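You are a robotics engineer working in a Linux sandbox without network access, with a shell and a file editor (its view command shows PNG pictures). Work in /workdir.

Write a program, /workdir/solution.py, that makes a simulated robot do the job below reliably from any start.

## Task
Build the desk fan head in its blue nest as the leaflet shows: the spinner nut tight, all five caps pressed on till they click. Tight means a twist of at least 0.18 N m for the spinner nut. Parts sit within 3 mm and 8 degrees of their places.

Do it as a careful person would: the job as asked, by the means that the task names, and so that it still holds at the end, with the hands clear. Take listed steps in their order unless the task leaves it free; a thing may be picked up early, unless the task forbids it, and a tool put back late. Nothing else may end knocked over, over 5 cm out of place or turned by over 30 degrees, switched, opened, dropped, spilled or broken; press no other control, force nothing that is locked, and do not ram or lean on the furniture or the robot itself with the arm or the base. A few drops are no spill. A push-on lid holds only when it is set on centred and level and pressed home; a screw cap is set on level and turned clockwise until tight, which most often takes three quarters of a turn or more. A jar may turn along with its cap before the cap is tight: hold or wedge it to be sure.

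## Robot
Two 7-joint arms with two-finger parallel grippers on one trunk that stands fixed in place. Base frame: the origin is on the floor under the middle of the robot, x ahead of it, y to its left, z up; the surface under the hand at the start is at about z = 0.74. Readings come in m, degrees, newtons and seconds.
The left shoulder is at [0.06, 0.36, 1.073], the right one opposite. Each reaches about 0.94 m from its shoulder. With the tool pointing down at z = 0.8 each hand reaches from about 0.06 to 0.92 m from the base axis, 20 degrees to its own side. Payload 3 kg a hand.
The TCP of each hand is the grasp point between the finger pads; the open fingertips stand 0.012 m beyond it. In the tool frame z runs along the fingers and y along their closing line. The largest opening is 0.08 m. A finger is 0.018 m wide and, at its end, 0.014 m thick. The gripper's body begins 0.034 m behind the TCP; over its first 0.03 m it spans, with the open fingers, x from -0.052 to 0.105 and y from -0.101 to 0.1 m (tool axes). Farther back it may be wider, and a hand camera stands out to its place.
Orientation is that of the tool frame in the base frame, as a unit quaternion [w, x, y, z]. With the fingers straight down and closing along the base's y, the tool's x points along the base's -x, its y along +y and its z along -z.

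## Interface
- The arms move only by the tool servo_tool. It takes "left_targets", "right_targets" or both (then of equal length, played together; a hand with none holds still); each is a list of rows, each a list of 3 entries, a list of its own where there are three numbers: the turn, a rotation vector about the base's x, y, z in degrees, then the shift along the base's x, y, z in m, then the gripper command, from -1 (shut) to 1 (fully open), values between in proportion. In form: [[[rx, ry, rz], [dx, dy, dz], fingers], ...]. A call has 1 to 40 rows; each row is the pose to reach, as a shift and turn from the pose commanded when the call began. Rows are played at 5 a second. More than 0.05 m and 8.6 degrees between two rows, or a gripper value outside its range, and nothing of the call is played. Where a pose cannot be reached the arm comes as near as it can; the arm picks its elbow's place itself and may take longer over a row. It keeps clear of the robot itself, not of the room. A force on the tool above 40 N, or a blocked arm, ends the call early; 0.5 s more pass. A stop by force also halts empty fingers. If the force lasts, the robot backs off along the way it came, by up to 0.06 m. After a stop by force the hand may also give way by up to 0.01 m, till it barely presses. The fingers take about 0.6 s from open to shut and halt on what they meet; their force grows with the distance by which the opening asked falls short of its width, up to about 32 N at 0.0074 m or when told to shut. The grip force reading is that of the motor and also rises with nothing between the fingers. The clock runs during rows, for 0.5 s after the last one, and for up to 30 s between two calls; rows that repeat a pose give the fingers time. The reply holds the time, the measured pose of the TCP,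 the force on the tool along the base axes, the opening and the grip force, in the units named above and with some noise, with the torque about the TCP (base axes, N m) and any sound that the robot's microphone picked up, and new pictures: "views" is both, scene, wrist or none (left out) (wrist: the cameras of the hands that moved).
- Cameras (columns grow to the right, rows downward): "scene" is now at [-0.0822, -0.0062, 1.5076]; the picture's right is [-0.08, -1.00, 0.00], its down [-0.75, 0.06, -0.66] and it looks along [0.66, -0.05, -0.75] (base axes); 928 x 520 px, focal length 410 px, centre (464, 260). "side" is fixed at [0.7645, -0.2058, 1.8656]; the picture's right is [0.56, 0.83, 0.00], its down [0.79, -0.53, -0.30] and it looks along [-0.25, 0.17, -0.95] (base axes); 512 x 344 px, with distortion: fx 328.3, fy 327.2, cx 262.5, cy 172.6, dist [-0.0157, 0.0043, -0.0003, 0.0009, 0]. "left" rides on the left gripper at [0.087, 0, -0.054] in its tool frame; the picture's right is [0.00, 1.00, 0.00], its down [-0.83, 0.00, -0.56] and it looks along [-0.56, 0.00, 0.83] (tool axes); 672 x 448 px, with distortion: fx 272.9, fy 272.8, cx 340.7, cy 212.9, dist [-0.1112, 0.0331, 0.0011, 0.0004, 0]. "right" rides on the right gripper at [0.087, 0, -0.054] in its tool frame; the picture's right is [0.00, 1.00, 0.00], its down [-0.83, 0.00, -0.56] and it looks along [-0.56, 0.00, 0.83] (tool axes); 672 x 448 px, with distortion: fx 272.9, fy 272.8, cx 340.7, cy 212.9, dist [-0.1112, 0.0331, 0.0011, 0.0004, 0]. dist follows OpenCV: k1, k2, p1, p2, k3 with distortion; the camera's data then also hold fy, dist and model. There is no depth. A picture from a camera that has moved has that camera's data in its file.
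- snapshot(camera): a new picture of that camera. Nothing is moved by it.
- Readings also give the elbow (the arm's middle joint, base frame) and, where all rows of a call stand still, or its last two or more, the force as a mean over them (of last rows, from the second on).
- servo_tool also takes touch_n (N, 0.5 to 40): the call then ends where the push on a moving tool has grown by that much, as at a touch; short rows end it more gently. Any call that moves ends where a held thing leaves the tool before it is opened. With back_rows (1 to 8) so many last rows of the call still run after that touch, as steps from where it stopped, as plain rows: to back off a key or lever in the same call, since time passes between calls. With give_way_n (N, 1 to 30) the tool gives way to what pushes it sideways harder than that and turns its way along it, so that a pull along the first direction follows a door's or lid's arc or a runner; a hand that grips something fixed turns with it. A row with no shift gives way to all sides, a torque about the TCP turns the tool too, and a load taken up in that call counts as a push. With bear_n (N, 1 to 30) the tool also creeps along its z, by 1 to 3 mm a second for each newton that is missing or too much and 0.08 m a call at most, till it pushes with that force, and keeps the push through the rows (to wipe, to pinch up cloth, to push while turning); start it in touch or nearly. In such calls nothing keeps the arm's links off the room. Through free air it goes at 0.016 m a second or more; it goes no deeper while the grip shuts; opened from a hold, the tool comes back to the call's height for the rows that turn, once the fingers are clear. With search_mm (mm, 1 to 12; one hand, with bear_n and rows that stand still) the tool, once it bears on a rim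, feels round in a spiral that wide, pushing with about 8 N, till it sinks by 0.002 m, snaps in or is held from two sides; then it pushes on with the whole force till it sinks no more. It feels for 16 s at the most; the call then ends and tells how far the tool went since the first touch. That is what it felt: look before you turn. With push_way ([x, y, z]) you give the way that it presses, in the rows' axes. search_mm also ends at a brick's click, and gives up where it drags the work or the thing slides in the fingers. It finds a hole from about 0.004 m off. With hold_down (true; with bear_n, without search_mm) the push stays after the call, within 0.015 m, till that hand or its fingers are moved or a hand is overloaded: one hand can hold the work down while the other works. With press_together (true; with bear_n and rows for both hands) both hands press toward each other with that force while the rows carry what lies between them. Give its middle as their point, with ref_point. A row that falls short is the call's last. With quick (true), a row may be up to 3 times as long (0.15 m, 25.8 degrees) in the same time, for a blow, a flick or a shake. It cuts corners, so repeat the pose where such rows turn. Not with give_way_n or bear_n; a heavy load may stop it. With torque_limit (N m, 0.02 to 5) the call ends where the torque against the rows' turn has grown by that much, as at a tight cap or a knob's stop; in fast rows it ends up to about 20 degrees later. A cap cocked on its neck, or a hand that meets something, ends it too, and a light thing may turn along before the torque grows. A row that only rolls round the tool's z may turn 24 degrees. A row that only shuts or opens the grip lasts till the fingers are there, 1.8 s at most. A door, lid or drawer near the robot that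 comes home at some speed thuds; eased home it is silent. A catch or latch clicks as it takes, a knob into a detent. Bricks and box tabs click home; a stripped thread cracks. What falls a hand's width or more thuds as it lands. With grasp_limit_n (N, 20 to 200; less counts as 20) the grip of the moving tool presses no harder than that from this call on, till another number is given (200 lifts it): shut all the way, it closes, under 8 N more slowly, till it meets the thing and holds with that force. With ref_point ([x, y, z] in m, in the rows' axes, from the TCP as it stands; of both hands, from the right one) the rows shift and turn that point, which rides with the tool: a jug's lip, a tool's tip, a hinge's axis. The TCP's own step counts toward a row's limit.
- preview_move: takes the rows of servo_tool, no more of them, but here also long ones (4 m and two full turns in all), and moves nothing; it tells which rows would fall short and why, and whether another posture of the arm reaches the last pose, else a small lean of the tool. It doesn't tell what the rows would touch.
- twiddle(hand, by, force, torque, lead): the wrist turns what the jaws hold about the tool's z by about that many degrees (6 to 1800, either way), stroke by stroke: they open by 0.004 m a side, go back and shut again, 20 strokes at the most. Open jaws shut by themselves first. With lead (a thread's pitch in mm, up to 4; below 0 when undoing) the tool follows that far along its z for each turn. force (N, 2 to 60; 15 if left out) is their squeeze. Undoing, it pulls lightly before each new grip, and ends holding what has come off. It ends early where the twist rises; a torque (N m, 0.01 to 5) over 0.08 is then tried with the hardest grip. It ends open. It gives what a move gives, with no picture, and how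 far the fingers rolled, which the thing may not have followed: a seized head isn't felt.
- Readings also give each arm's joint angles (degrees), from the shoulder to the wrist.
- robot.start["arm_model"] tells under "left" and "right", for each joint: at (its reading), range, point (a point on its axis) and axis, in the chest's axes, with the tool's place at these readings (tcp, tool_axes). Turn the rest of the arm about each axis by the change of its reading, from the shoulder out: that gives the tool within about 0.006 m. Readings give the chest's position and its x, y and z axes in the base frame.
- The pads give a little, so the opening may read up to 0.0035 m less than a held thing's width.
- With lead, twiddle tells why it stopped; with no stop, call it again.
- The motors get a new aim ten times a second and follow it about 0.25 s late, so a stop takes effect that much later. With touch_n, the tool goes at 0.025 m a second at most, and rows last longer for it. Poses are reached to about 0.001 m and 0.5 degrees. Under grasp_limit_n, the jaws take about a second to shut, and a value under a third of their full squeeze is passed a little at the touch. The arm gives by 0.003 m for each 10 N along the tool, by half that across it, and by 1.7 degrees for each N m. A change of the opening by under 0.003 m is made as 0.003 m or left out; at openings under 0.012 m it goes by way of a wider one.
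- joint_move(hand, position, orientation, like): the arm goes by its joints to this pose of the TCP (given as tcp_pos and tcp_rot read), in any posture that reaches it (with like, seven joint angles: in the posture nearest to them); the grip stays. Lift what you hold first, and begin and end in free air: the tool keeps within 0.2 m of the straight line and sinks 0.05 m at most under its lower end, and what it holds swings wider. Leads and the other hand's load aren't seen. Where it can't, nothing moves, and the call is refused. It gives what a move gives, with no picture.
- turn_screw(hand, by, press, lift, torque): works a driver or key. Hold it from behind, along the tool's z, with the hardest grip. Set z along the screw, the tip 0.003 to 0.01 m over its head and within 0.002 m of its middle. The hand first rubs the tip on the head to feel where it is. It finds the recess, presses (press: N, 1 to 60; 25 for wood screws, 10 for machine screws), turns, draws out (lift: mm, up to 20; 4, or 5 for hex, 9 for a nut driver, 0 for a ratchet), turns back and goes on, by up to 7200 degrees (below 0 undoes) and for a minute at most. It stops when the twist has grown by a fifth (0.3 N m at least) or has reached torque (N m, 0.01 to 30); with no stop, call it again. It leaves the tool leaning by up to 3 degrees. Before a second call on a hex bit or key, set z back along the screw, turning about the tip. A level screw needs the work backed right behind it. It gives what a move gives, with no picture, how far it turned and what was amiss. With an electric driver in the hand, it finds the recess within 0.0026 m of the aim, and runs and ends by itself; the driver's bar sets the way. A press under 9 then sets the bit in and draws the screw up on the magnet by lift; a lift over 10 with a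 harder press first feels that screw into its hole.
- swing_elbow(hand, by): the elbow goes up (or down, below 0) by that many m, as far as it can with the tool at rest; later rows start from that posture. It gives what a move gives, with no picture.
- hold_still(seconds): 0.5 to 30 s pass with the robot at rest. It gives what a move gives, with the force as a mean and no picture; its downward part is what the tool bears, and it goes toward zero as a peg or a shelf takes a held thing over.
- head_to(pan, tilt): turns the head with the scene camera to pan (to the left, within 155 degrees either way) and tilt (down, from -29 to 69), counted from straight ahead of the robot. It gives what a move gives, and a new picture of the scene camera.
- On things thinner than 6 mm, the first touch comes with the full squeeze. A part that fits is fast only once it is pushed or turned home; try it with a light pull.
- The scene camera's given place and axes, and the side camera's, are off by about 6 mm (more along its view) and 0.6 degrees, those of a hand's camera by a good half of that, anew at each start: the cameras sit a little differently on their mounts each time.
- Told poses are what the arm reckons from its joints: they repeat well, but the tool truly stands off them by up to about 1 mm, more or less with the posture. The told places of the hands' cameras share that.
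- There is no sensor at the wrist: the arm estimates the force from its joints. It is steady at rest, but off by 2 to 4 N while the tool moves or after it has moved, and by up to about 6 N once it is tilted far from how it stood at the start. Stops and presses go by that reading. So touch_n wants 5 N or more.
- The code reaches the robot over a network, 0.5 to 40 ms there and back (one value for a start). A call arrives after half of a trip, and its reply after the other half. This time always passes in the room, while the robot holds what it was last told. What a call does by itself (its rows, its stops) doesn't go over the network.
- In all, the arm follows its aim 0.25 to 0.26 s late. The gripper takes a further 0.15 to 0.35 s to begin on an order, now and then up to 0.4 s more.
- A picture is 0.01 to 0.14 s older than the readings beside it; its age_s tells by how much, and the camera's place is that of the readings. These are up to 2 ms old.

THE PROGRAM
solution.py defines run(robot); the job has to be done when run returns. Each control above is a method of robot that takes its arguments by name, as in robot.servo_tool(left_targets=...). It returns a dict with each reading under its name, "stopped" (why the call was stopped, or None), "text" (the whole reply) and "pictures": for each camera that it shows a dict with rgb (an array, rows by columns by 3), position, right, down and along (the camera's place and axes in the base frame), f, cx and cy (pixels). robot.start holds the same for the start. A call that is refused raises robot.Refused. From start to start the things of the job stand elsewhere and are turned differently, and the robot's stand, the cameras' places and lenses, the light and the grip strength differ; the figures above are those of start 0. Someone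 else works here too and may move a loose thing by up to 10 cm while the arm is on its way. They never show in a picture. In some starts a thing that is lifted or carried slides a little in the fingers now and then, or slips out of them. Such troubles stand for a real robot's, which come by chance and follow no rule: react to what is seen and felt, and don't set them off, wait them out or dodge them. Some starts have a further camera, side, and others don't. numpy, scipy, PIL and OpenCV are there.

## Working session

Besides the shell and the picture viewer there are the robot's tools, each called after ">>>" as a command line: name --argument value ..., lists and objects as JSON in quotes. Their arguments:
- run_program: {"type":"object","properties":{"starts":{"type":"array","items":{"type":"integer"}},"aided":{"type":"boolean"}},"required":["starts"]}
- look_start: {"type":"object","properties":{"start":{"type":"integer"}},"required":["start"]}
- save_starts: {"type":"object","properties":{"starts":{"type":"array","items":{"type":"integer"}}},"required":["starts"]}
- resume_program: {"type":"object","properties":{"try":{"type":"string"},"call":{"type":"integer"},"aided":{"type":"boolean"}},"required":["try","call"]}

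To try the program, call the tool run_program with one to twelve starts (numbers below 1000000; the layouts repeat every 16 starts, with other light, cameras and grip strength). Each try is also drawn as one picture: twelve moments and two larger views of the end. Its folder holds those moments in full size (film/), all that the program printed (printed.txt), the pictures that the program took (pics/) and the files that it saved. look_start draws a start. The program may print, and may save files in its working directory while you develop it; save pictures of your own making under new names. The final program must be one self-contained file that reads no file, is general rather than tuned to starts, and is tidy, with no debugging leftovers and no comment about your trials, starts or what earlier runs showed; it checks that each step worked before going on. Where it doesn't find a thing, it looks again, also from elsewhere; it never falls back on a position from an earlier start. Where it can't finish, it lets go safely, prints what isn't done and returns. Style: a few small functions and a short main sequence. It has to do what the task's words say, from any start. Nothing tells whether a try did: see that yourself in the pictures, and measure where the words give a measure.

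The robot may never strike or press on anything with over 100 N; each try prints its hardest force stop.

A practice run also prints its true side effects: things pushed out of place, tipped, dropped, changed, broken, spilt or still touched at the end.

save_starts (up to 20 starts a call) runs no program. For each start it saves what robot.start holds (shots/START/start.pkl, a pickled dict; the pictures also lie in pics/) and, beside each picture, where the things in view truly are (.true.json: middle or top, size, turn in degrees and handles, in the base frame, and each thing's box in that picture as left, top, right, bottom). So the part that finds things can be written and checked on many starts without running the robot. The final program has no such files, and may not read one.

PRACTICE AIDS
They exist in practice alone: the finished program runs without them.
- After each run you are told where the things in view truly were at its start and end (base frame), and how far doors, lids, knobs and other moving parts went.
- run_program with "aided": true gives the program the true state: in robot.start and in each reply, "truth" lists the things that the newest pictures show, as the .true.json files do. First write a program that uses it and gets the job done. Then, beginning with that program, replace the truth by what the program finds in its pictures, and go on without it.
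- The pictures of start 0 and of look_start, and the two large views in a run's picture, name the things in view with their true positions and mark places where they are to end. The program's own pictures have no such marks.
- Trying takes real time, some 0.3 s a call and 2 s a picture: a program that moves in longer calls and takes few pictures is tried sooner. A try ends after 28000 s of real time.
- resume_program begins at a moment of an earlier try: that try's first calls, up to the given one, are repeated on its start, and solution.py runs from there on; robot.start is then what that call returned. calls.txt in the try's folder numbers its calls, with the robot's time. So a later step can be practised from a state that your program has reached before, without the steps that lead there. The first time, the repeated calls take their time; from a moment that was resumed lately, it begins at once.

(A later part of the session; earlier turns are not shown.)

```bash
cd /workdir && cat src/76_plan.py src/78_bench.py
```

```text
# ---------------------------------------------------------------- planning

# Where a part is to go: the thing that takes it, its seats in that thing's frame, and how far above a seat it is let go.
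Goal = namedtuple("Goal", "base seats drop")
Way = namedtuple("Way", "cost arm thing frame grip joints")
AWKWARD = 6


def aloft(tool, height=TRAVEL):
    return shift(z=max(height - tool[2, 3], 0)) @ tool


def hover_height(kind, seat):
    """How far above its seat a part is clear of all that stands round it."""
    top = TABLE + (145 if kind in ("ring", "guard") else 128 if seat[2, 3] > TABLE + 40 * MM else 58) * MM
    return max(top - seat[2, 3] - CLOUDS[kind][:, 2].min(), 20 * MM)


def rate(arm, tools, grips, points):
    """What it costs to bring the open hand straight down to each pose, and the joints that do it."""
    tools, points = np.reshape(tools, (-1, 4, 4)), skyline(points)
    joints, reached = arm.chain.solve(tools)
    gaps = np.array([room(tool, grip.width, grip.opening, points) if ok else -1 for tool, grip, ok in zip(tools, grips, reached)])
    costs, chosen = np.full(len(tools), np.inf), np.flatnonzero(gaps > 0.8 * MM)
    for some in np.array_split(chosen, len(chosen) // 200 + 1) if len(chosen) else ():
        posture, reached = arm.chain.solve([aloft(tool) for tool in tools[some]], joints[some])
        gap = np.minimum(gaps[some], 0.3 * wrist_room(arm.chain, joints[some], points))
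        costs[some] = np.where(reached & (gap > 0.8 * MM), 3 * ramp(gap, 6 * MM, 0) ** 2, np.inf)
        costs[some] += arm.chain.strain(joints[some]) + 0.3 * arm.chain.strain(posture) + [5 * arm.refusals(aloft(tool)) for tool in tools[some]]
    return costs, joints


def rate_seats(arm, goal, grips, points):
    """The costs and joints for setting a part in each of the goal's seats (columns) with each grip (rows)."""
    seats = [goal.base.frame @ seat @ shift(z=goal.drop) for seat in goal.seats]
    costs, joints = rate(arm, [seat @ grip.held for grip in grips for seat in seats],
                         [grip._replace(opening=grip.width + 5 * MM) for grip in grips for _ in seats], points)
    return costs.reshape(len(grips), -1), joints.reshape(len(grips), -1, 7)


def best_way(bench, thing, grips, goal=None, like=None):
    """The cheapest way to take a thing so that it can go into the goal, or None; like is a way to stay close to."""
    if not grips or goal and not goal.seats:
        return None
    points, ways = bench.cloud(without=thing), []
    turns = spins(thing.kind) if grips[0].held is not None else [np.eye(4)]
    frames, rows = zip(*[(thing.frame @ spin, row) for row in range(len(grips)) for spin in turns])
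    tools = [frame @ grips[row].tool for frame, row in zip(frames, rows)]
    for arm in [like.arm] if like else bench.arms:
        costs, joints = rate(arm, tools, [grips[row] for row in rows], points)
        costs += np.array([grips[row].cost + 20 * tool[2, 1] ** 2 for row, tool in zip(rows, tools)]) + bench.whims(len(rows))
        if like:
            costs += np.array([apart(tool, like.frame @ like.grip.tool) for tool in tools]) @ [100, 0.2]
        usable = sorted({row for row, cost in zip(rows, costs) if np.isfinite(cost)})
        if goal and usable:
            setting = np.full(len(grips), np.inf)
            setting[usable] = rate_seats(arm, goal, [grips[row] for row in usable], points)[0].min(1)
            costs += setting[list(rows)]
        best = costs.argmin()
        ways += [Way(costs[best], arm, thing, frames[best], grips[rows[best]], joints[best])] * int(np.isfinite(costs[best]))
    return min(ways, key=lambda way: way.cost, default=None)


def fan_goal(bench, kind):
    """The free seats for this kind of part on the fan."""
    part = PARTS[kind]
    base = bench.built({"back": "nest", "blade": "hub", "stud cap": "guard", "centre cap": "guard"}.get(kind, "back"))[0]
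    places = [shift(z=(part.seat - (PARTS[base.kind].seat if base.kind in PARTS else 0)) * MM) @ turn("z", 30 * (kind == "hub"))]
    if kind in ("blade", "stud cap"):
        places = HUB_POCKETS if kind == "blade" else [shift(*stud * MM) @ places[0] for stud in STUDS]
    free = [place for place in places if all(apart(base.frame @ place, other.frame)[0] > 8 * MM for other in bench.built(kind))]
    return Goal(base, [place @ spin for place in free for spin in spins(kind)], part.drop * MM)


def rack_goal(bench, blade):
    """The rack's pockets into which a blade can be lowered."""
    rack = bench.built("rack")[0]
    tree = cKDTree(cloud_of(thing for thing in bench.loose if thing is not blade))
    free = [pocket for pocket in RACK_POCKETS if apart(rack.frame @ pocket, blade.frame)[0] > 8 * MM
            and tree.query(carry(rack.frame @ pocket @ np.array([shift(z=z * MM) for z in (0, 10, 20, 30)]), CLOUDS["blade"]))[0].min() > 4 * MM]
    return Goal(rack, free, 5.5 * MM)


def handy_pockets(bench, goal):
    """Those of the rack goal's pockets from which an arm can take a blade to the hub."""
    blades = [Thing("blade", goal.base.frame @ pocket) for pocket in goal.seats]
    return goal._replace(seats=[pocket for pocket, blade in zip(goal.seats, blades)
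                                if best_way(bench, blade, root_grips(blade), fan_goal(bench, "blade"))])


def neighbours(bench, thing):
    """The other loose things that lie round a thing, the nearest first."""
    tree = cKDTree(thing.cloud())
    gaps = {other: tree.query(other.cloud())[0].min() for other in bench.loose if other is not thing}
    return [other for other in sorted(gaps, key=gaps.get) if gaps[other] < 0.1]


def blockers(bench, thing):
    """As many of a thing's neighbours as have to go before it can be taken."""
    trial, near = copy.copy(bench), neighbours(bench, thing)
    for count in range(1, len(near) + 1):
        trial.loose = [other for other in bench.loose if other not in near[:count]]
        if best_way(trial, thing, any_grips(thing)):
            return near[:count]
    return []


def clearing_moves(bench, things):
    """Lists of moves that put one of these things aside, or else what is in their way. A move is a thing, a function that
    gives its grips, and a goal (None for a free spot)."""
    yield [(thing, any_grips, None) for thing in things]
    in_the_way = [others[-1] for thing in things if (others := blockers(bench, thing))]
    yield [(other, any_grips, None) for other in in_the_way]
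    yield [(next_to, any_grips, None) for other in in_the_way for next_to in neighbours(bench, other)[:2]]
    yield [(thing, lambda blade: pinching_grips(blade, firm=False), None) for thing in things if thing.kind == "blade"]


def building_moves(bench, kind):
    """Lists of moves toward having a part of this kind on the fan, the most direct first."""
    things, goal = [thing for thing in bench.loose if thing.kind == kind], fan_goal(bench, kind)
    things = [thing for thing in things if thing.on_fan()] or things
    if kind == "blade":
        yield [(blade, root_grips, goal) for blade in things]
        rack = handy_pockets(bench, rack_goal(bench, Thing(kind, pose())))
        yield [(blade, root_grips, rack) for blade in things]
        yield [(blade, steady_grips, None) for blade in things if bench.margin(blade.middle()) < 35 * MM]
        yield [(blade, lambda lying: upending_grips(lying, bench.cloud(without=lying)), rack) for blade in things]
    else:
        yield [(thing, setting_grips, goal) for thing in things]
    yield from clearing_moves(bench, things)


def choose(bench, lists, kind):
    """The cheapest move in the first list that has a possible one, as a way, the function that gave its grip, and a goal."""
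    for moves in lists:
        moves = [(way, grips, goal) for thing, grips, goal in moves if (way := best_way(bench, thing, grips(thing), goal))]
        if moves:
            return min(moves, key=lambda move: move[0].cost)
    raise Failed(f"no {kind} can be taken")


def stranded(bench):
    """The loose parts that will be hard to get at once the fan stands complete in its nest."""
    trial, nest = copy.copy(bench), bench.built("nest")[0].frame
    trial.fan, trial.loose, trial.setbacks = [Thing(kind, nest @ shift(z=PARTS[kind].seat * MM)) for kind in ("back", "ring", "guard")], [], 0
    near = [thing for thing in bench.loose
            if thing.kind != "back" and not thing.on_fan() and np.linalg.norm((thing.middle() - nest[:3, 3])[:2]) < 0.17]
    return [thing for thing in near if not (way := best_way(trial, thing, any_grips(thing))) or way.cost > AWKWARD]


def free_spots(bench, kind):
    """Places on the bench with room for a part, and how unhandy each is."""
    grid = np.array(list(itertools.product(*(np.arange(low + 50 * MM, high - 50 * MM, 15 * MM) for low, high in bench.area))))
    radii, points = np.linalg.norm((CLOUDS[kind] - CLOUDS[kind].mean(0))[:, :2], axis=1), bench.cloud()
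    radius, foot = radii.max(), radii[CLOUDS[kind][:, 2] < 45 * MM].max()
    gap = np.minimum(cKDTree(points[:, :2]).query(grid)[0], grid[:, 0] - bench.area[0][0])
    free = (gap > foot + 8 * MM) & (cKDTree(points[points[:, 2] > TABLE + 34 * MM, :2]).query(grid)[0] > radius + 8 * MM)
    reaches = np.array([np.linalg.norm(grid - arm.chain.shoulder[:2], axis=1) for arm in bench.arms])
    fan = bench.built("nest")[0].frame[:2, 3]
    builder = np.argmin([np.linalg.norm(fan - arm.chain.shoulder[:2]) for arm in bench.arms])
    costs = (80 * np.maximum(radius + 0.05 - gap, 0) + 4 * ramp(np.linalg.norm(grid - fan, axis=1) - radius, 0.24, 0.1)
             + 2 * ramp(bench.margin(grid), 0.14, 0.05) + bench.whims(len(grid))
             + 30 * np.maximum((reaches.min(0) if kind == "blade" else reaches[builder] - radius / 2) - 0.72, 0))
    return grid[free], costs[free]


def laid_down(arm, attitude, opening):
    """The tool's pose in this attitude with its load's middle at the origin, as low over the bench as load and hand allow."""
    cloud = carry(attitude, arm.load.cloud())
    tool = shift(*-cloud.mean(0)[:2], TABLE - cloud[:, 2].min() + 3 * MM * (arm.load.kind == "blade")) @ attitude
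    return shift(z=max(0.8 * MM - fingertips(tool, opening), 8 * MM - box_gap(tool, BODY_BOXES, np.zeros((0, 3)))[1], 0)) @ tool


def resting_attitudes(arm, opening):
    """Tool poses that lay the load down at the origin, with their costs: level if it can be, else so that it falls face up."""
    def fall(tool):
        return carry(tool, arm.load.cloud())[:, 2].min() - TABLE

    level, found = laid_down(arm, pose(rotation=arm.load.frame[:3, :3].T), opening), []
    if arm.load.kind != "blade" and fall(level) < 4 * MM:
        return [(0, level)]
    rolls, enough = (range(-36, 37, 6), 0.85) if arm.load.kind == "blade" else (range(-3, 4, 3), 1)
    for lean, roll in itertools.product(range(-48, 61, 6), rolls):
        tool = laid_down(arm, downward(0, lean, roll), opening)
        face_up = arm.load.at(tool @ arm.load.frame).face_up()
        found.append((25 * max(enough - face_up, 0) + (lean / 60) ** 2 + (roll / 40) ** 2 + (fall(tool) / (12 * MM)) ** 2, tool))
    return sorted(found, key=lambda entry: entry[0])[:16:4]


def resting_pose(bench, arm):
    """A tool pose, with its joints, in which the part in the hand just clears a free spot of the bench."""
    grip = Grip(None, None, arm.width, arm.width + 10 * MM)
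    spots, worth = free_spots(bench, arm.load.kind)
    worth += 30 * np.maximum(np.linalg.norm(spots - arm.chain.shoulder[:2], axis=1) - 0.76, 0) + np.linalg.norm(spots - arm.tool[:2, 3], axis=1)
    yaws = range(0, 1 if arm.load.kind == "back" else 360, 30)
    options = [(worth[spot] + cost, shift(*spots[spot]) @ turn("z", yaw) @ tool)
               for spot, (cost, tool), yaw in itertools.product(np.argsort(worth)[:40:4], resting_attitudes(arm, grip.opening), yaws)]
    if options:
        extra, tools = zip(*options)
        costs, joints = rate(arm, tools, [grip] * len(tools), bench.cloud())
        best = (costs + extra).argmin()
        if np.isfinite(costs[best]):
            return tools[best], joints[best]
    raise Failed(f"there is no free spot for the {arm.load.kind}")


# ---------------------------------------------------------------- the bench

class Bench:
    """The arms and all that is known about the bench: its fixtures, the fan as far as it is built, and the loose parts.

    lifted is the fan, as one thing, as it was last taken out of its nest.
    """

    def __init__(self, robot):
        self.arms = [Arm(robot, side) for side in ("left", "right")]
        self.fixtures, self.fan, self.loose, self.lifted, self.area = [], [], [], None, None
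        self.progress, self.setbacks, self.random = 0, 0, np.random.default_rng(0)

    def built(self, kind):
        return [thing for thing in self.fixtures + self.fan if thing.kind == kind]

    def things(self, without=None):
        return [thing for thing in self.fixtures + self.fan + self.loose if thing is not without]

    def cloud(self, without=None):
        return cloud_of(self.things(without))

    def margin(self, places):
        """How far places are from the nearest edge."""
        return np.minimum(places[..., :2] - self.area[:, 0], self.area[:, 1] - places[..., :2]).min(-1)

    def adjust(self, base, frame):
        """Corrects where a thing is, along with what has been built on it."""
        change = frame @ inverse(base.frame)
        for thing in self.fan[self.fan.index(base):] if base in self.fan else [base]:
            thing.frame = change @ thing.frame

    def whims(self, count):
        """Random costs that make a new try differ from one that failed."""
        return self.random.random(count) * 0.7 * min(self.setbacks, 4)
```

```bash
cd /workdir && cat src/20_arm.py; cat tools/v1.py; cat tools/offline_tail.py; cat exp/dev.py
```

```text
# ---------------------------------------------------------------- arms

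class Kinematics:
    """Forward and inverse kinematics of one arm, for many poses at once."""
    REST = np.array([0, 25, 0, 100, 0, 60, -45.0])
    STIFF = np.array([0.2, 0.1, 1.0, 0.0, 0.6, 0.1, 0.0])

    def __init__(self, model, chest):
        self.zero, self.limits = np.array(model["at"]), np.array(model["range"])
        self.limits = self.limits + [6, -6]
        self.limits[3] = 38, 160
        self.points = carry(chest, model["point"])
        self.axes = unit(np.array(model["axis"])) @ chest[:3, :3].T
        self.tool = chest @ pose(model["tcp"], Rotation.from_matrix(np.array(model["tool_axes"]).T).as_matrix())
        self.shoulder = self.points[0]

    def forward(self, joints):
        """Tool poses, and each joint's place and axis."""
        joints = np.atleast_2d(joints)
        rotation, offset = np.tile(np.eye(3), (len(joints), 1, 1)), np.zeros((len(joints), 3))
        places, axes = [], []
        for point, axis, angles in zip(self.points, self.axes, np.radians(joints - self.zero).T):
            places.append(rotation @ point + offset)
            axes.append(rotation @ axis)
            cross = np.cross(np.eye(3), axis)
            spin = np.eye(3) + np.sin(angles)[:, None, None] * cross + (1 - np.cos(angles))[:, None, None] * (cross @ cross)
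            rotation = rotation @ spin
            offset = places[-1] - rotation @ point
        tools = np.tile(np.eye(4), (len(joints), 1, 1))
        tools[:, :3, :3], tools[:, :3, 3] = rotation @ self.tool[:3, :3], rotation @ self.tool[:3, 3] + offset
        return tools, np.stack(places, 1), np.stack(axes, 1)

    def errors(self, tools, targets):
        twist = Rotation.from_matrix(targets[:, :3, :3] @ tools[:, :3, :3].transpose(0, 2, 1)).as_rotvec()
        return np.c_[targets[:, :3, 3] - tools[:, :3, 3], 0.2 * twist]

    def seeds(self, targets):
        joints = np.tile(self.REST, (len(targets), 1))
        way = targets[:, :3, 3] - 0.2 * targets[:, :3, 2] - self.shoulder
        joints[:, 0] = np.degrees(np.arctan2(way[:, 1], way[:, 0])) * self.axes[0, 2]
        tools, _, axes = self.forward(joints)
        twist = Rotation.from_matrix(targets[:, :3, :3] @ tools[:, :3, :3].transpose(0, 2, 1)).as_rotvec(degrees=True)
        joints[:, 6] += (twist * axes[:, 6]).sum(1)
        return joints

    def solve(self, targets, joints=None):
        """Joint angles for these tool poses, and whether each pose is reached."""
        targets = np.array(targets).reshape(-1, 4, 4)
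        joints = self.seeds(targets) if joints is None else np.array(np.broadcast_to(joints, (len(targets), 7)))
        for step in range(40):
            tools, places, axes = self.forward(joints)
            jacobian = np.concatenate([np.cross(axes, tools[:, None, :3, 3] - places), 0.2 * axes], 2).transpose(0, 2, 1)
            inside = np.minimum(joints - self.limits[:, 0], self.limits[:, 1] - joints)
            ease = 0.15 * self.STIFF * (self.REST - joints) + np.sign(self.limits.mean(1) - joints) * np.maximum(15 - inside, 0) * 0.4
            ease = np.radians(ease) * (step < 28)
            wanted = self.errors(tools, targets) - np.einsum("nij,nj->ni", jacobian, ease)
            gain = np.linalg.solve(jacobian @ jacobian.transpose(0, 2, 1) + 2e-4 * np.eye(6), wanted[..., None])
            change = np.degrees(ease + (jacobian * gain).sum(1))
            change *= 20 / np.maximum(np.abs(change).max(1, keepdims=True), 20)
            joints = np.clip(joints + change, *self.limits.T)
        return joints, np.linalg.norm(self.errors(self.forward(joints)[0], targets), axis=1) < 0.7 * MM

    def strain(self, joints):
        """How awkward postures are: 0 in the middle of the ranges, about 1 for each joint at its end."""
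        inside = np.minimum(joints - self.limits[:, 0], self.limits[:, 1] - joints)
        return (np.clip(1 - inside / 25, 0, 1) ** 2).sum(-1) + (np.abs(joints[..., [2, 4]]).sum(-1) / 150) ** 2


class Arm:
    """One arm with its gripper and camera.

    tool is the measured pose, aim the commanded one, load the part in the hand, opening how far the fingers were last opened.
    """

    def __init__(self, robot, side):
        self.robot, self.side, self.fingers, self.opening = robot, side, 1.0, WIDE
        self.load, self.snapped, self.refused = None, False, []
        start = robot.start
        self.chain = Kinematics(start["arm_model"][side], pose(start["chest position"], np.array(start["chest axes"]).T))
        self.read(start)
        self.told_mount = inverse(self.tool) @ camera_pose(start["pictures"][side])
        self.mount, self.gains = self.told_mount, np.ones(3)

    def read(self, reply, aim=None):
        def get(name):
            return np.array(reply[f"{self.side}_{name}"])
        self.tool = pose(get("tcp_pos"), Rotation.from_quat(np.roll(get("tcp_rot"), -1)).as_matrix())
        self.joints, self.width, self.text = get("joint angles"), float(get("gripper_width")), reply["text"]
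        self.snapped |= any(line.startswith("heard") and ("snap" in line or "click" in line) for line in self.text.splitlines())
        self.aim = self.tool if aim is None or reply.get("stopped") else aim
        return not reply.get("stopped")

    def call(self, control, aim=None, **arguments):
        """Runs one of the robot's controls, which is to end at the aim; tells whether it got to its end without a stop."""
        try:
            return self.read(control(**arguments), aim)
        except self.robot.Refused as refusal:
            raise Failed(f"the {self.side} arm refused a move: {refusal}") from refusal

    def play(self, tools, **options):
        rows = [[twist.tolist(), step.tolist(), self.fingers] for step, twist in (difference(self.aim, tool) for tool in tools)]
        return self.call(self.robot.servo_tool, None if "bear_n" in options else tools[-1], **{f"{self.side}_targets": rows}, **options)

    def line(self, target, speed=0.2, rest=0, **options):
        """Moves the tool along a straight line."""
        length, angle = apart(self.aim, target)
        count = int(np.clip(np.ceil(max(length * 5 / speed, angle / 8)), 1, 40 - rest))
        return self.play([between(self.aim, target, k / count) for k in range(1, count + 1)] + [target] * rest, **options)

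    def swing(self, target, joints, splits=2):
        """Goes by the joints, through free air; a way that is refused as a whole is taken in halves."""
        quaternion = np.roll(Rotation.from_matrix(target[:3, :3]).as_quat(), 1)
        try:
            self.call(self.robot.joint_move, target, hand=self.side, position=target[:3, 3].tolist(),
                      orientation=quaternion.tolist(), like=np.ravel(joints).tolist())
        except Failed:
            if not splits:
                self.refused.append(target)
                raise
            posture = (self.joints + joints) / 2
            halfway = pose((self.tool[:3, 3] + target[:3, 3]) / 2, self.chain.forward(posture)[0][0, :3, :3])
            self.swing(halfway, self.chain.solve(halfway, posture)[0], splits - 1)
            self.swing(target, joints, splits - 1)

    def refusals(self, target):
        """How often the robot has found no way to about this pose."""
        return sum(np.dot(apart(target, other), (20, 0.04)) < 1 for other in self.refused)

    def open(self, width, rest=4, **options):
        self.fingers, self.opening = float(np.clip(2 * width / WIDE - 1, -1, 1)), width or self.opening
        return self.play([self.aim] * rest, **options)

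    def look(self):
        picture = self.robot.snapshot(camera=self.side)["pictures"][self.side]
        self.tool = camera_pose(picture) @ inverse(self.told_mount)
        view = View(picture, self.tool @ self.mount, self.tool, self.width)
        view.rgb *= self.gains
        return view
from lib import *
A=store('063_start89',['base'])
S=[s for s in A if s[1]=='guard']
ims=[]
for s in S:
    f,a=locate(s[2],SHAPES['guard'],[s[3]],(3,3,2,2,2,2))
    print([v.call for v in s[2]],show(s[3]),show(f),round(a,2))
for s in S[3:5]:
    for v in s[2]: ims.append(overlay(v,[(SHAPES['guard'],s[3])],(336,224),1,(336,224),v.screens))
mont([ims[k] for k in (0,1,2,5)],'a.png')

import pickle, glob, time
np.set_printoptions(suppress=True, linewidth=200)
def log(*a): print(*a)
def keep(*a): pass
def mm(v, n=1):
    v = (np.array(v) * 1e3).round(n); return (v if n else v.astype(int)).tolist()
def show(T):
    return f"{mm(T[:3,3])} {Rotation.from_matrix(T[:3,:3]).as_euler('ZYX',degrees=True).round(1).tolist()}".replace(', ', ',')
class LazyView(View):
    def __getattr__(self, name):
        if name != 'rgb': raise AttributeError(name)
        self.rgb = cv2.imread(shot_files(self.folder)[self.call])[..., ::-1].astype(np.float32) * np.float32(self.gains); return self.rgb
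_FOLDER = [None]
import functools, re
@functools.cache
def shot_files(folder):
    calls = [int(m) for m in re.findall(r'^  #(\d+) (?:\w+ [lr] |\w+ REF)', open(folder + '/log.txt').read(), re.M)]
    total = re.findall(r'calls (\d+) t', open(folder + '/log.txt').read())
    shots = sorted(set(range(1, (int(total[-1]) if total else max(calls)) + 1)) - set(calls))
    files = sorted((f for f in glob.glob(folder + '/pics/*.png') if '/000_' not in f), key=lambda f: int(f.split('/')[-1].split('_')[0]))
    return dict(zip(shots[::-1], files[::-1]))
def finger_screen(v): return finger_shape(v.width), v.tool
def unpack(t):
    if isinstance(t, dict) and t.get('_view') == 2:
        v = LazyView.__new__(LazyView); v.__dict__.update(t); v.folder = _FOLDER[0]; v.screens = [finger_screen(v)]; return v
    if isinstance(t, dict) and '_view' in t:
        v = View.__new__(View); v.__dict__.update(t); v.rgb = t['rgb'].astype(np.float32); v.centre = np.where(np.abs(v.centre - [340.7, 212.9]) < 0.01, v.centre - 0.5, v.centre); v.screens = [finger_screen(v)]; return v
    if isinstance(t, (list, tuple)): return [unpack(x) for x in t]
    return t
def store(run, tags=None):
    f = glob.glob(f'/workdir/runs/{run}store.pkl' if run.endswith('/') else f'/workdir/runs/{run}*/store.pkl')[0]
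    _FOLDER[0] = f[:-10]
    return [unpack(s) for s in pickle.load(open(f, 'rb')) if tags is None or s[0] in tags]
def save(name, im): cv2.imwrite('/workdir/tmp/' + name, np.ascontiguousarray(np.clip(im, 0, 255).astype(np.uint8)[..., ::-1]))
def mont(ims, name, cols=2):
    ims = list(ims)
    while len(ims) % cols: ims.append(np.zeros_like(ims[0]))
    save(name, np.vstack([np.hstack(ims[k:k + cols]) for k in range(0, len(ims), cols)]))
def zoom(view, centre, half, k, marks=(), grid=0, gamma=1):
    hx, hy = (half, half) if np.isscalar(half) else half
    x0, y0 = int(centre[0] - hx), int(centre[1] - hy)
    M = np.array([[k, 0, -k * x0 + (k - 1) / 2], [0, k, -k * y0 + (k - 1) / 2]], float)
    im = np.clip(cv2.warpAffine(view.rgb, M, (int(2 * hx * k), int(2 * hy * k)), flags=cv2.INTER_CUBIC), 0, 255)
    im = (255 * (im / 255) ** gamma).astype(np.uint8)
    for uv, col in marks:
        for p in np.reshape(uv, (-1, 2)) @ M[:, :2].T + M[:, 2]:
            if np.all(np.abs(p) < 1e4): cv2.circle(im, (int(p[0] * 16), int(p[1] * 16)), 12, col, -1, cv2.LINE_AA, 4)
    if grid:
        for x in range(-(-x0 // grid) * grid, int(x0 + 2 * hx), grid):
            X = int((x - x0 + .5) * k); cv2.line(im, (X, 0), (X, 8), (255, 0, 255)); cv2.putText(im, str(x), (X - 10, 20), 0, .35, (255, 0, 255))
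        for y in range(-(-y0 // grid) * grid, int(y0 + 2 * hy), grid):
            Y = int((y - y0 + .5) * k); cv2.line(im, (0, Y), (8, Y), (255, 0, 255)); cv2.putText(im, str(y), (10, Y + 4), 0, .35, (255, 0, 255))
    return im
class FakeRobot:
    def __init__(self, s): self.start = pickle.load(open(f'/workdir/shots/{s}/start.pkl', 'rb'))
def overlay(view, items, half=70, k=4, centre=None, screens=(), gamma=1, grid=0):
    marks = []
    for shape, T in items:
        ch, px, ac, ol, w = edge_marks(view, shape, T, screens)
        marks += [(px[ol], (0, 255, 0)), (px[~ol], (0, 200, 255))]
    if centre is None: centre = np.concatenate([m[0] for m in marks]).mean(0)
    return zoom(view, centre, half, k, marks, grid, gamma)
class StoredRobot:
    def __init__(self, run):
        self.start = [e[1] for e in pickle.load(open(glob.glob(f'/workdir/runs/{run}*/store.pkl')[0], 'rb')) if e[0] == 'start'][-1]
def bench_at(run, call=10 ** 6):
    S = pickle.load(open(glob.glob(f'/workdir/runs/{run}*/store.pkl')[0], 'rb'))
    _, n, fix, fan, loose, area, cams = [e for e in S if e[0] == 'state' and e[1] <= call][-1]
    b = Bench(StoredRobot(run)); b.area = np.array(area)
    b.fixtures, b.fan, b.loose = ([Thing(*t) for t in x] for x in (fix, fan, loose))
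    for a, (m, g) in zip(b.arms, cams): a.mount, a.gains = m, g
    return b


# ---- development only
import pickle, time, traceback, os
np.set_printoptions(suppress=True, linewidth=200)
_LOG = open('log.txt', 'w')
_STORE = []
_REC = [None]
def log(*a):
    print(*a, file=_LOG, flush=True)
def mm(v, n=1):
    v = (np.array(v) * 1e3).round(n); return (v if n else v.astype(int)).tolist()
NAMES = {'spacer': 'spacer', 'hub': 'hub', 'blade': 'blade', 'disc': 'disc', 'nut': 'nut', 'ring': 'rim ring', 'guard': 'guard', 'stud cap': 'stud cap', 'centre cap': 'cent', 'back': 'back'}
def keep(tag, *things):
    truth = _REC[0].truth if _REC[0] else None
    if truth and tag in ('load', 'see', 'seated', 'put'):
        F = things[2]; c = CLOUDS[things[0]]; mid = carry(F, (c.min(0) + c.max(0)) / 2)
        ts = [t for t in (truth['things'] if isinstance(truth, dict) else truth) if NAMES[things[0]] in t['name']]
        if ts:
            t = min(ts, key=lambda t: np.linalg.norm(t['centre'] - mid))
            log('      true', mm(F[:3, :3].T @ (t['centre'] - mid)), 'tilt', t['tilt'], round(tilt(F)))
    _STORE.append((tag, *[pack(t) for t in things]))
def pack(t):
    if isinstance(t, View):
        d = {k: v for k, v in t.__dict__.items() if k in ('camera', 'tool', 'width', 'focal', 'centre', 'lens', 'side', 'call')}; d['gains'] = t.arm.gains.copy(); d['_view'] = 2; return d
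    if isinstance(t, (list, tuple)): return [pack(x) for x in t]
    return t
def show(T):
    return f"{mm(T[:3,3])} {Rotation.from_matrix(T[:3,:3]).as_euler('ZYX',degrees=True).round(1).tolist()}".replace(', ', ',')
_look = Arm.look
def _look2(self):
    v = _look(self); v.call, v.side, v.arm = _REC[0].n, self.side, self; return v
Arm.look = _look2
class Recorder:
    def __init__(self, robot):
        self._r = robot; self.start = robot.start; self.Refused = robot.Refused; self.n = 0; self.truth = robot.start.get('truth'); _REC[0] = self; self.t = 0
    def __getattr__(self, name):
        def call(**kw):
            self.n += 1
            if self.t > 4500: raise RuntimeError('too long')
            try:
                r = getattr(self._r, name)(**kw)
            except self.Refused as e:
                log(f'  #{self.n} {name} REFUSED {e}'); raise
            if 'truth' in r: self.truth = r['truth']
            side = kw.get('hand') or ('left' if 'left_targets' in kw else 'right')
            if side + '_tcp_pos' in r:
                self.t = r['time_s']
                o = {k: v for k, v in kw.items() if not k.endswith('targets') and k not in ('position', 'orientation', 'like', 'hand')}
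                known = ('left_', 'right_', 'left joints', 'right joints', 'chest', 'head pan', 'time_s', 'pictures', 'stops so far')
                extra = ' | '.join(l for l in r['text'].split('\n') if not l.startswith(known))
                log(f"  #{self.n} {name[:3]} {side[0]} t{r['time_s']:.0f} p{np.round(np.array(r[side+'_tcp_pos'])*1000,1).tolist()} F{r[side+'_force']} w{r[side+'_gripper_width']*1000:.1f} {o or ''} {extra}")
            return r
        return call
_run, _move = run, move
def move(bench, *a, **k):
    keep('state', _REC[0].n, [(t.kind, t.frame) for t in bench.fixtures], [(t.kind, t.frame) for t in bench.fan], [(t.kind, t.frame) for t in bench.loose], bench.area, [(x.mount, x.gains) for x in bench.arms])
    log(f'--- call {_REC[0].n} t {_REC[0].t:.0f}')
    return _move(bench, *a, **k)
def run(robot):
    t0 = time.process_time()
    if 'arm_model' in robot.start: keep('start', {**robot.start, 'pictures': {k: {a: b for a, b in p.items() if a != 'rgb'} for k, p in robot.start['pictures'].items()}})
    try:
        globals().get('experiment', _run)(Recorder(robot))
    except Exception:
        log(traceback.format_exc()); print(traceback.format_exc()[-600:])
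    log('cpu', round(time.process_time() - t0), 'calls', _REC[0].n, 't', round(_REC[0].t))
    pickle.dump(_STORE, open('store.pkl', 'wb'))
def restore(robot, folder, call, start):
    """The bench as it was at a logged state of an earlier try."""
    S = pickle.load(open(f'/workdir/runs/{folder}/store.pkl', 'rb'))
    _, n, fix, fan, loose, area, cams = [e for e in S if e[0] == 'state' and e[1] <= call][-1]
    now, first = robot.start, [e[1] for e in S if e[0] == 'start']
    robot.start = first[-1] if first else pickle.load(open(f'/workdir/shots/{start}/start.pkl', 'rb')); keep('start', robot.start)
    b = Bench(robot); b.area = np.array(area)
    b.fixtures, b.fan, b.loose = ([Thing(*t) for t in x] for x in (fix, fan, loose))
    for a, (m, g) in zip(b.arms, cams): a.read(now); a.mount, a.gains, a.fingers = m, g, a.width / 0.04 - 1
    b.progress = len(b.fan)
    for t in b.loose:
        if t.kind == 'back': b.lifted = joined([t])
    return b
def go_on(robot, folder, call, until=None, tries=5):
    global missing
    _missing = missing
    if until: missing = lambda b: _missing(b) if len(b.fan) < until else []
    b = restore(robot, folder, call, 0)
    for a in b.arms: a.fingers = -1 if a.width < 0.001 else a.fingers
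    persist(b, build, tries); persist(b, stand_back, 5); print(missing(b))
```

```bash
cd /workdir && grep -n "gone past" runs/063_start89/log.txt | head; L=$(grep -n "gone past" runs/063_start89/log.txt | head -1 | cut -d: -f1); sed -n "$((L-14)),$((L+22))p" runs/063_start89/log.txt | cut -c1-330; grep -n "PARTS = " -A16 src/74_grips.py
```

```text
1264:FAILED the stud cap has gone past its seat
  #1057 ser r t1920 p[593.0, -86.0, 884.2] F[-2.3, -1.4, -1.6] w12.7 {'touch_n': 10} 
  #1058 ser r t1922 p[663.7, -70.8, 893.7] F[-1.7, -1.1, -0.7] w12.7  
  #1060 ser r t1923 p[593.0, -85.6, 884.0] F[-2.4, -0.5, -1.4] w12.7  
  #1061 ser r t1925 p[605.2, -14.8, 894.3] F[-1.6, -0.6, -0.9] w12.7  
  #1063 ser r t1926 p[593.0, -86.0, 883.9] F[-2.0, 0.7, -1.9] w12.7  
  load stud cap [-0.1,-0.0,0.3] [0.0,0.6,-0.0] 0.84 w 12.7 tcp [-0.8,-0.0,15.7] [-179.9,-8.1,179.9]
      true [-1.1, -0.3, 0.5] tilt 1 1
  base guard [-0.1,0.8,0.4] [-0.4,-0.0,-0.0] 0.78 3 0.4
  #1065 ser r t1927 p[593.0, -85.1, 884.5] F[-1.9, 0.7, -2.3] w12.7  
  #1066 ser r t1930 p[592.5, -84.6, 869.4] F[-2.7, 0.3, -0.8] w12.7 {'touch_n': 6} stopped in row 11 (right hand): the force on the tool changed by as much as was asked; the commanded pose now lies on the row's line, as far along as the tool got
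  #1067 ser r t1931 p[592.5, -84.5, 869.3] F[-3.4, 0.1, 1.2] w12.7  
  #1068 ser r t1932 p[592.4, -84.5, 869.2] F[-2.7, 0.3, -0.5] w12.7  
  sink 3.7 [-0.2, 0.4]
  #1069 ser r t1949 p[587.2, -88.6, 860.9] F[3.4, 8.0, 3.8] w12.7 {'bear_n': 8, 'search_mm': 3.5, 'push_way': [0, 0, -1]} the right tool went since the first touch: [-0.0053, -0.0044, -0.0036]
FAILED the stud cap has gone past its seat
  #1070 ser l t1950 p[299.8, 599.9, 1049.8] F[0.4, 0.1, 1.4] w9.1  
  #1071 ser l t1952 p[299.6, 600.3, 1049.5] F[0.4, 0.0, 1.5] w80.0  
PUT stud cap [600.5,-274.3,755.7] [-179.9,-8.1,179.9]
  #1072 ser r t1954 p[584.6, -92.2, 872.3] F[-1.8, -0.5, -1.3] w12.7  
  #1073 ser r t1955 p[584.3, -92.2, 985.8] F[-1.2, -0.1, -2.1] w12.7  
  #1074 joi r t1956 p[600.2, -274.9, 989.8] F[-1.2, 0.1, -0.7] w12.7  
  #1075 ser r t1958 p[600.5, -274.3, 929.8] F[-2.6, -0.2, 0.0] w12.7  
  #1076 ser r t1963 p[600.7, -273.7, 805.7] F[-1.6, -0.6, -0.9] w12.7 {'touch_n': 10} 
  #1077 ser r t1966 p[600.4, -273.7, 755.3] F[-3.0, -0.5, -1.1] w12.7 {'touch_n': 6} stopped in row 12 (right hand): the force on the tool changed by as much as was asked; the commanded pose now lies on the row's line, as far along as the tool got
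  #1078 ser r t1967 p[600.4, -273.8, 755.3] F[-3.6, 0.9, 0.6] w12.7  
  short 0.6
  #1079 ser r t1969 p[600.3, -274.6, 754.7] F[-2.5, -0.3, -1.1] w22.8  
  #1080 ser r t1970 p[599.9, -274.5, 766.9] F[-1.8, -0.2, -1.3] w22.8  
  #1081 ser r t1971 p[600.2, -274.4, 796.6] F[-1.3, -1.0, -0.2] w22.8  
  #1082 ser r t1973 p[660.1, -314.4, 806.3] F[-2.6, 0.0, -0.5] w22.8  
  #1084 ser r t1974 p[600.5, -274.5, 796.6] F[-1.4, -1.0, -0.9] w22.8  
  #1085 ser r t1976 p[660.1, -234.1, 806.9] F[-2.6, -0.1, -0.9] w22.8  
  #1087 ser r t1978 p[600.7, -274.6, 797.1] F[-1.5, 0.8, -0.4] w22.8  
      0 [(0, 0.9, 0.9), (0, 0.9, 0.9)]
      true [-0.5, -0.6, 0.3] tilt 0 0
  lies [601.5,-271.4,739.7] [0.1,0.0,0.1] let go at [601.2,-273.7,739.6] [0.1,0.0,0.1] 1.0 1.0
  #1089 ser r t1980 p[600.6, -274.4, 796.9] F[-1.5, 0.7, -0.3] w22.8  
13:PARTS = {
14-    "back": Part(1, 7.7, 100.0, 0.0, 0, 8),
15-    "spacer": Part(24, 24.0, 13.7, 58.4, 12, 24),
16-    "hub": Part(6, 52.6, 15.5, 67.3, 0, 24),
17-    "blade": Part(1, 11.7, 14.5, 79.3, 0, 0),
18-    "disc": Part(24, 48.6, 14.6, 92.8, 0, 24),
19-    "nut": Part(24, 28.8, 16.8, 102.5, 8, 0),
20-    "ring": Part(4, 4.0, 31.0, 74.3, 8, 32),
21-    "guard": Part(4, 36.0, 35.5, 104.0, 0, 32),
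22-    "stud cap": Part(24, 14.0, 14.5, 108.2, 2, 24),
23-    "centre cap": Part(24, 34.0, 14.5, 135.7, 1.3, 16),
24-}
25-
26-# tool is the tool's pose on the part as it lies, held its pose on the part once the fingers are shut (None if not known).
27-Grip = namedtuple("Grip", "tool held width opening cost upends", defaults=(0, False))
28-
29-
```

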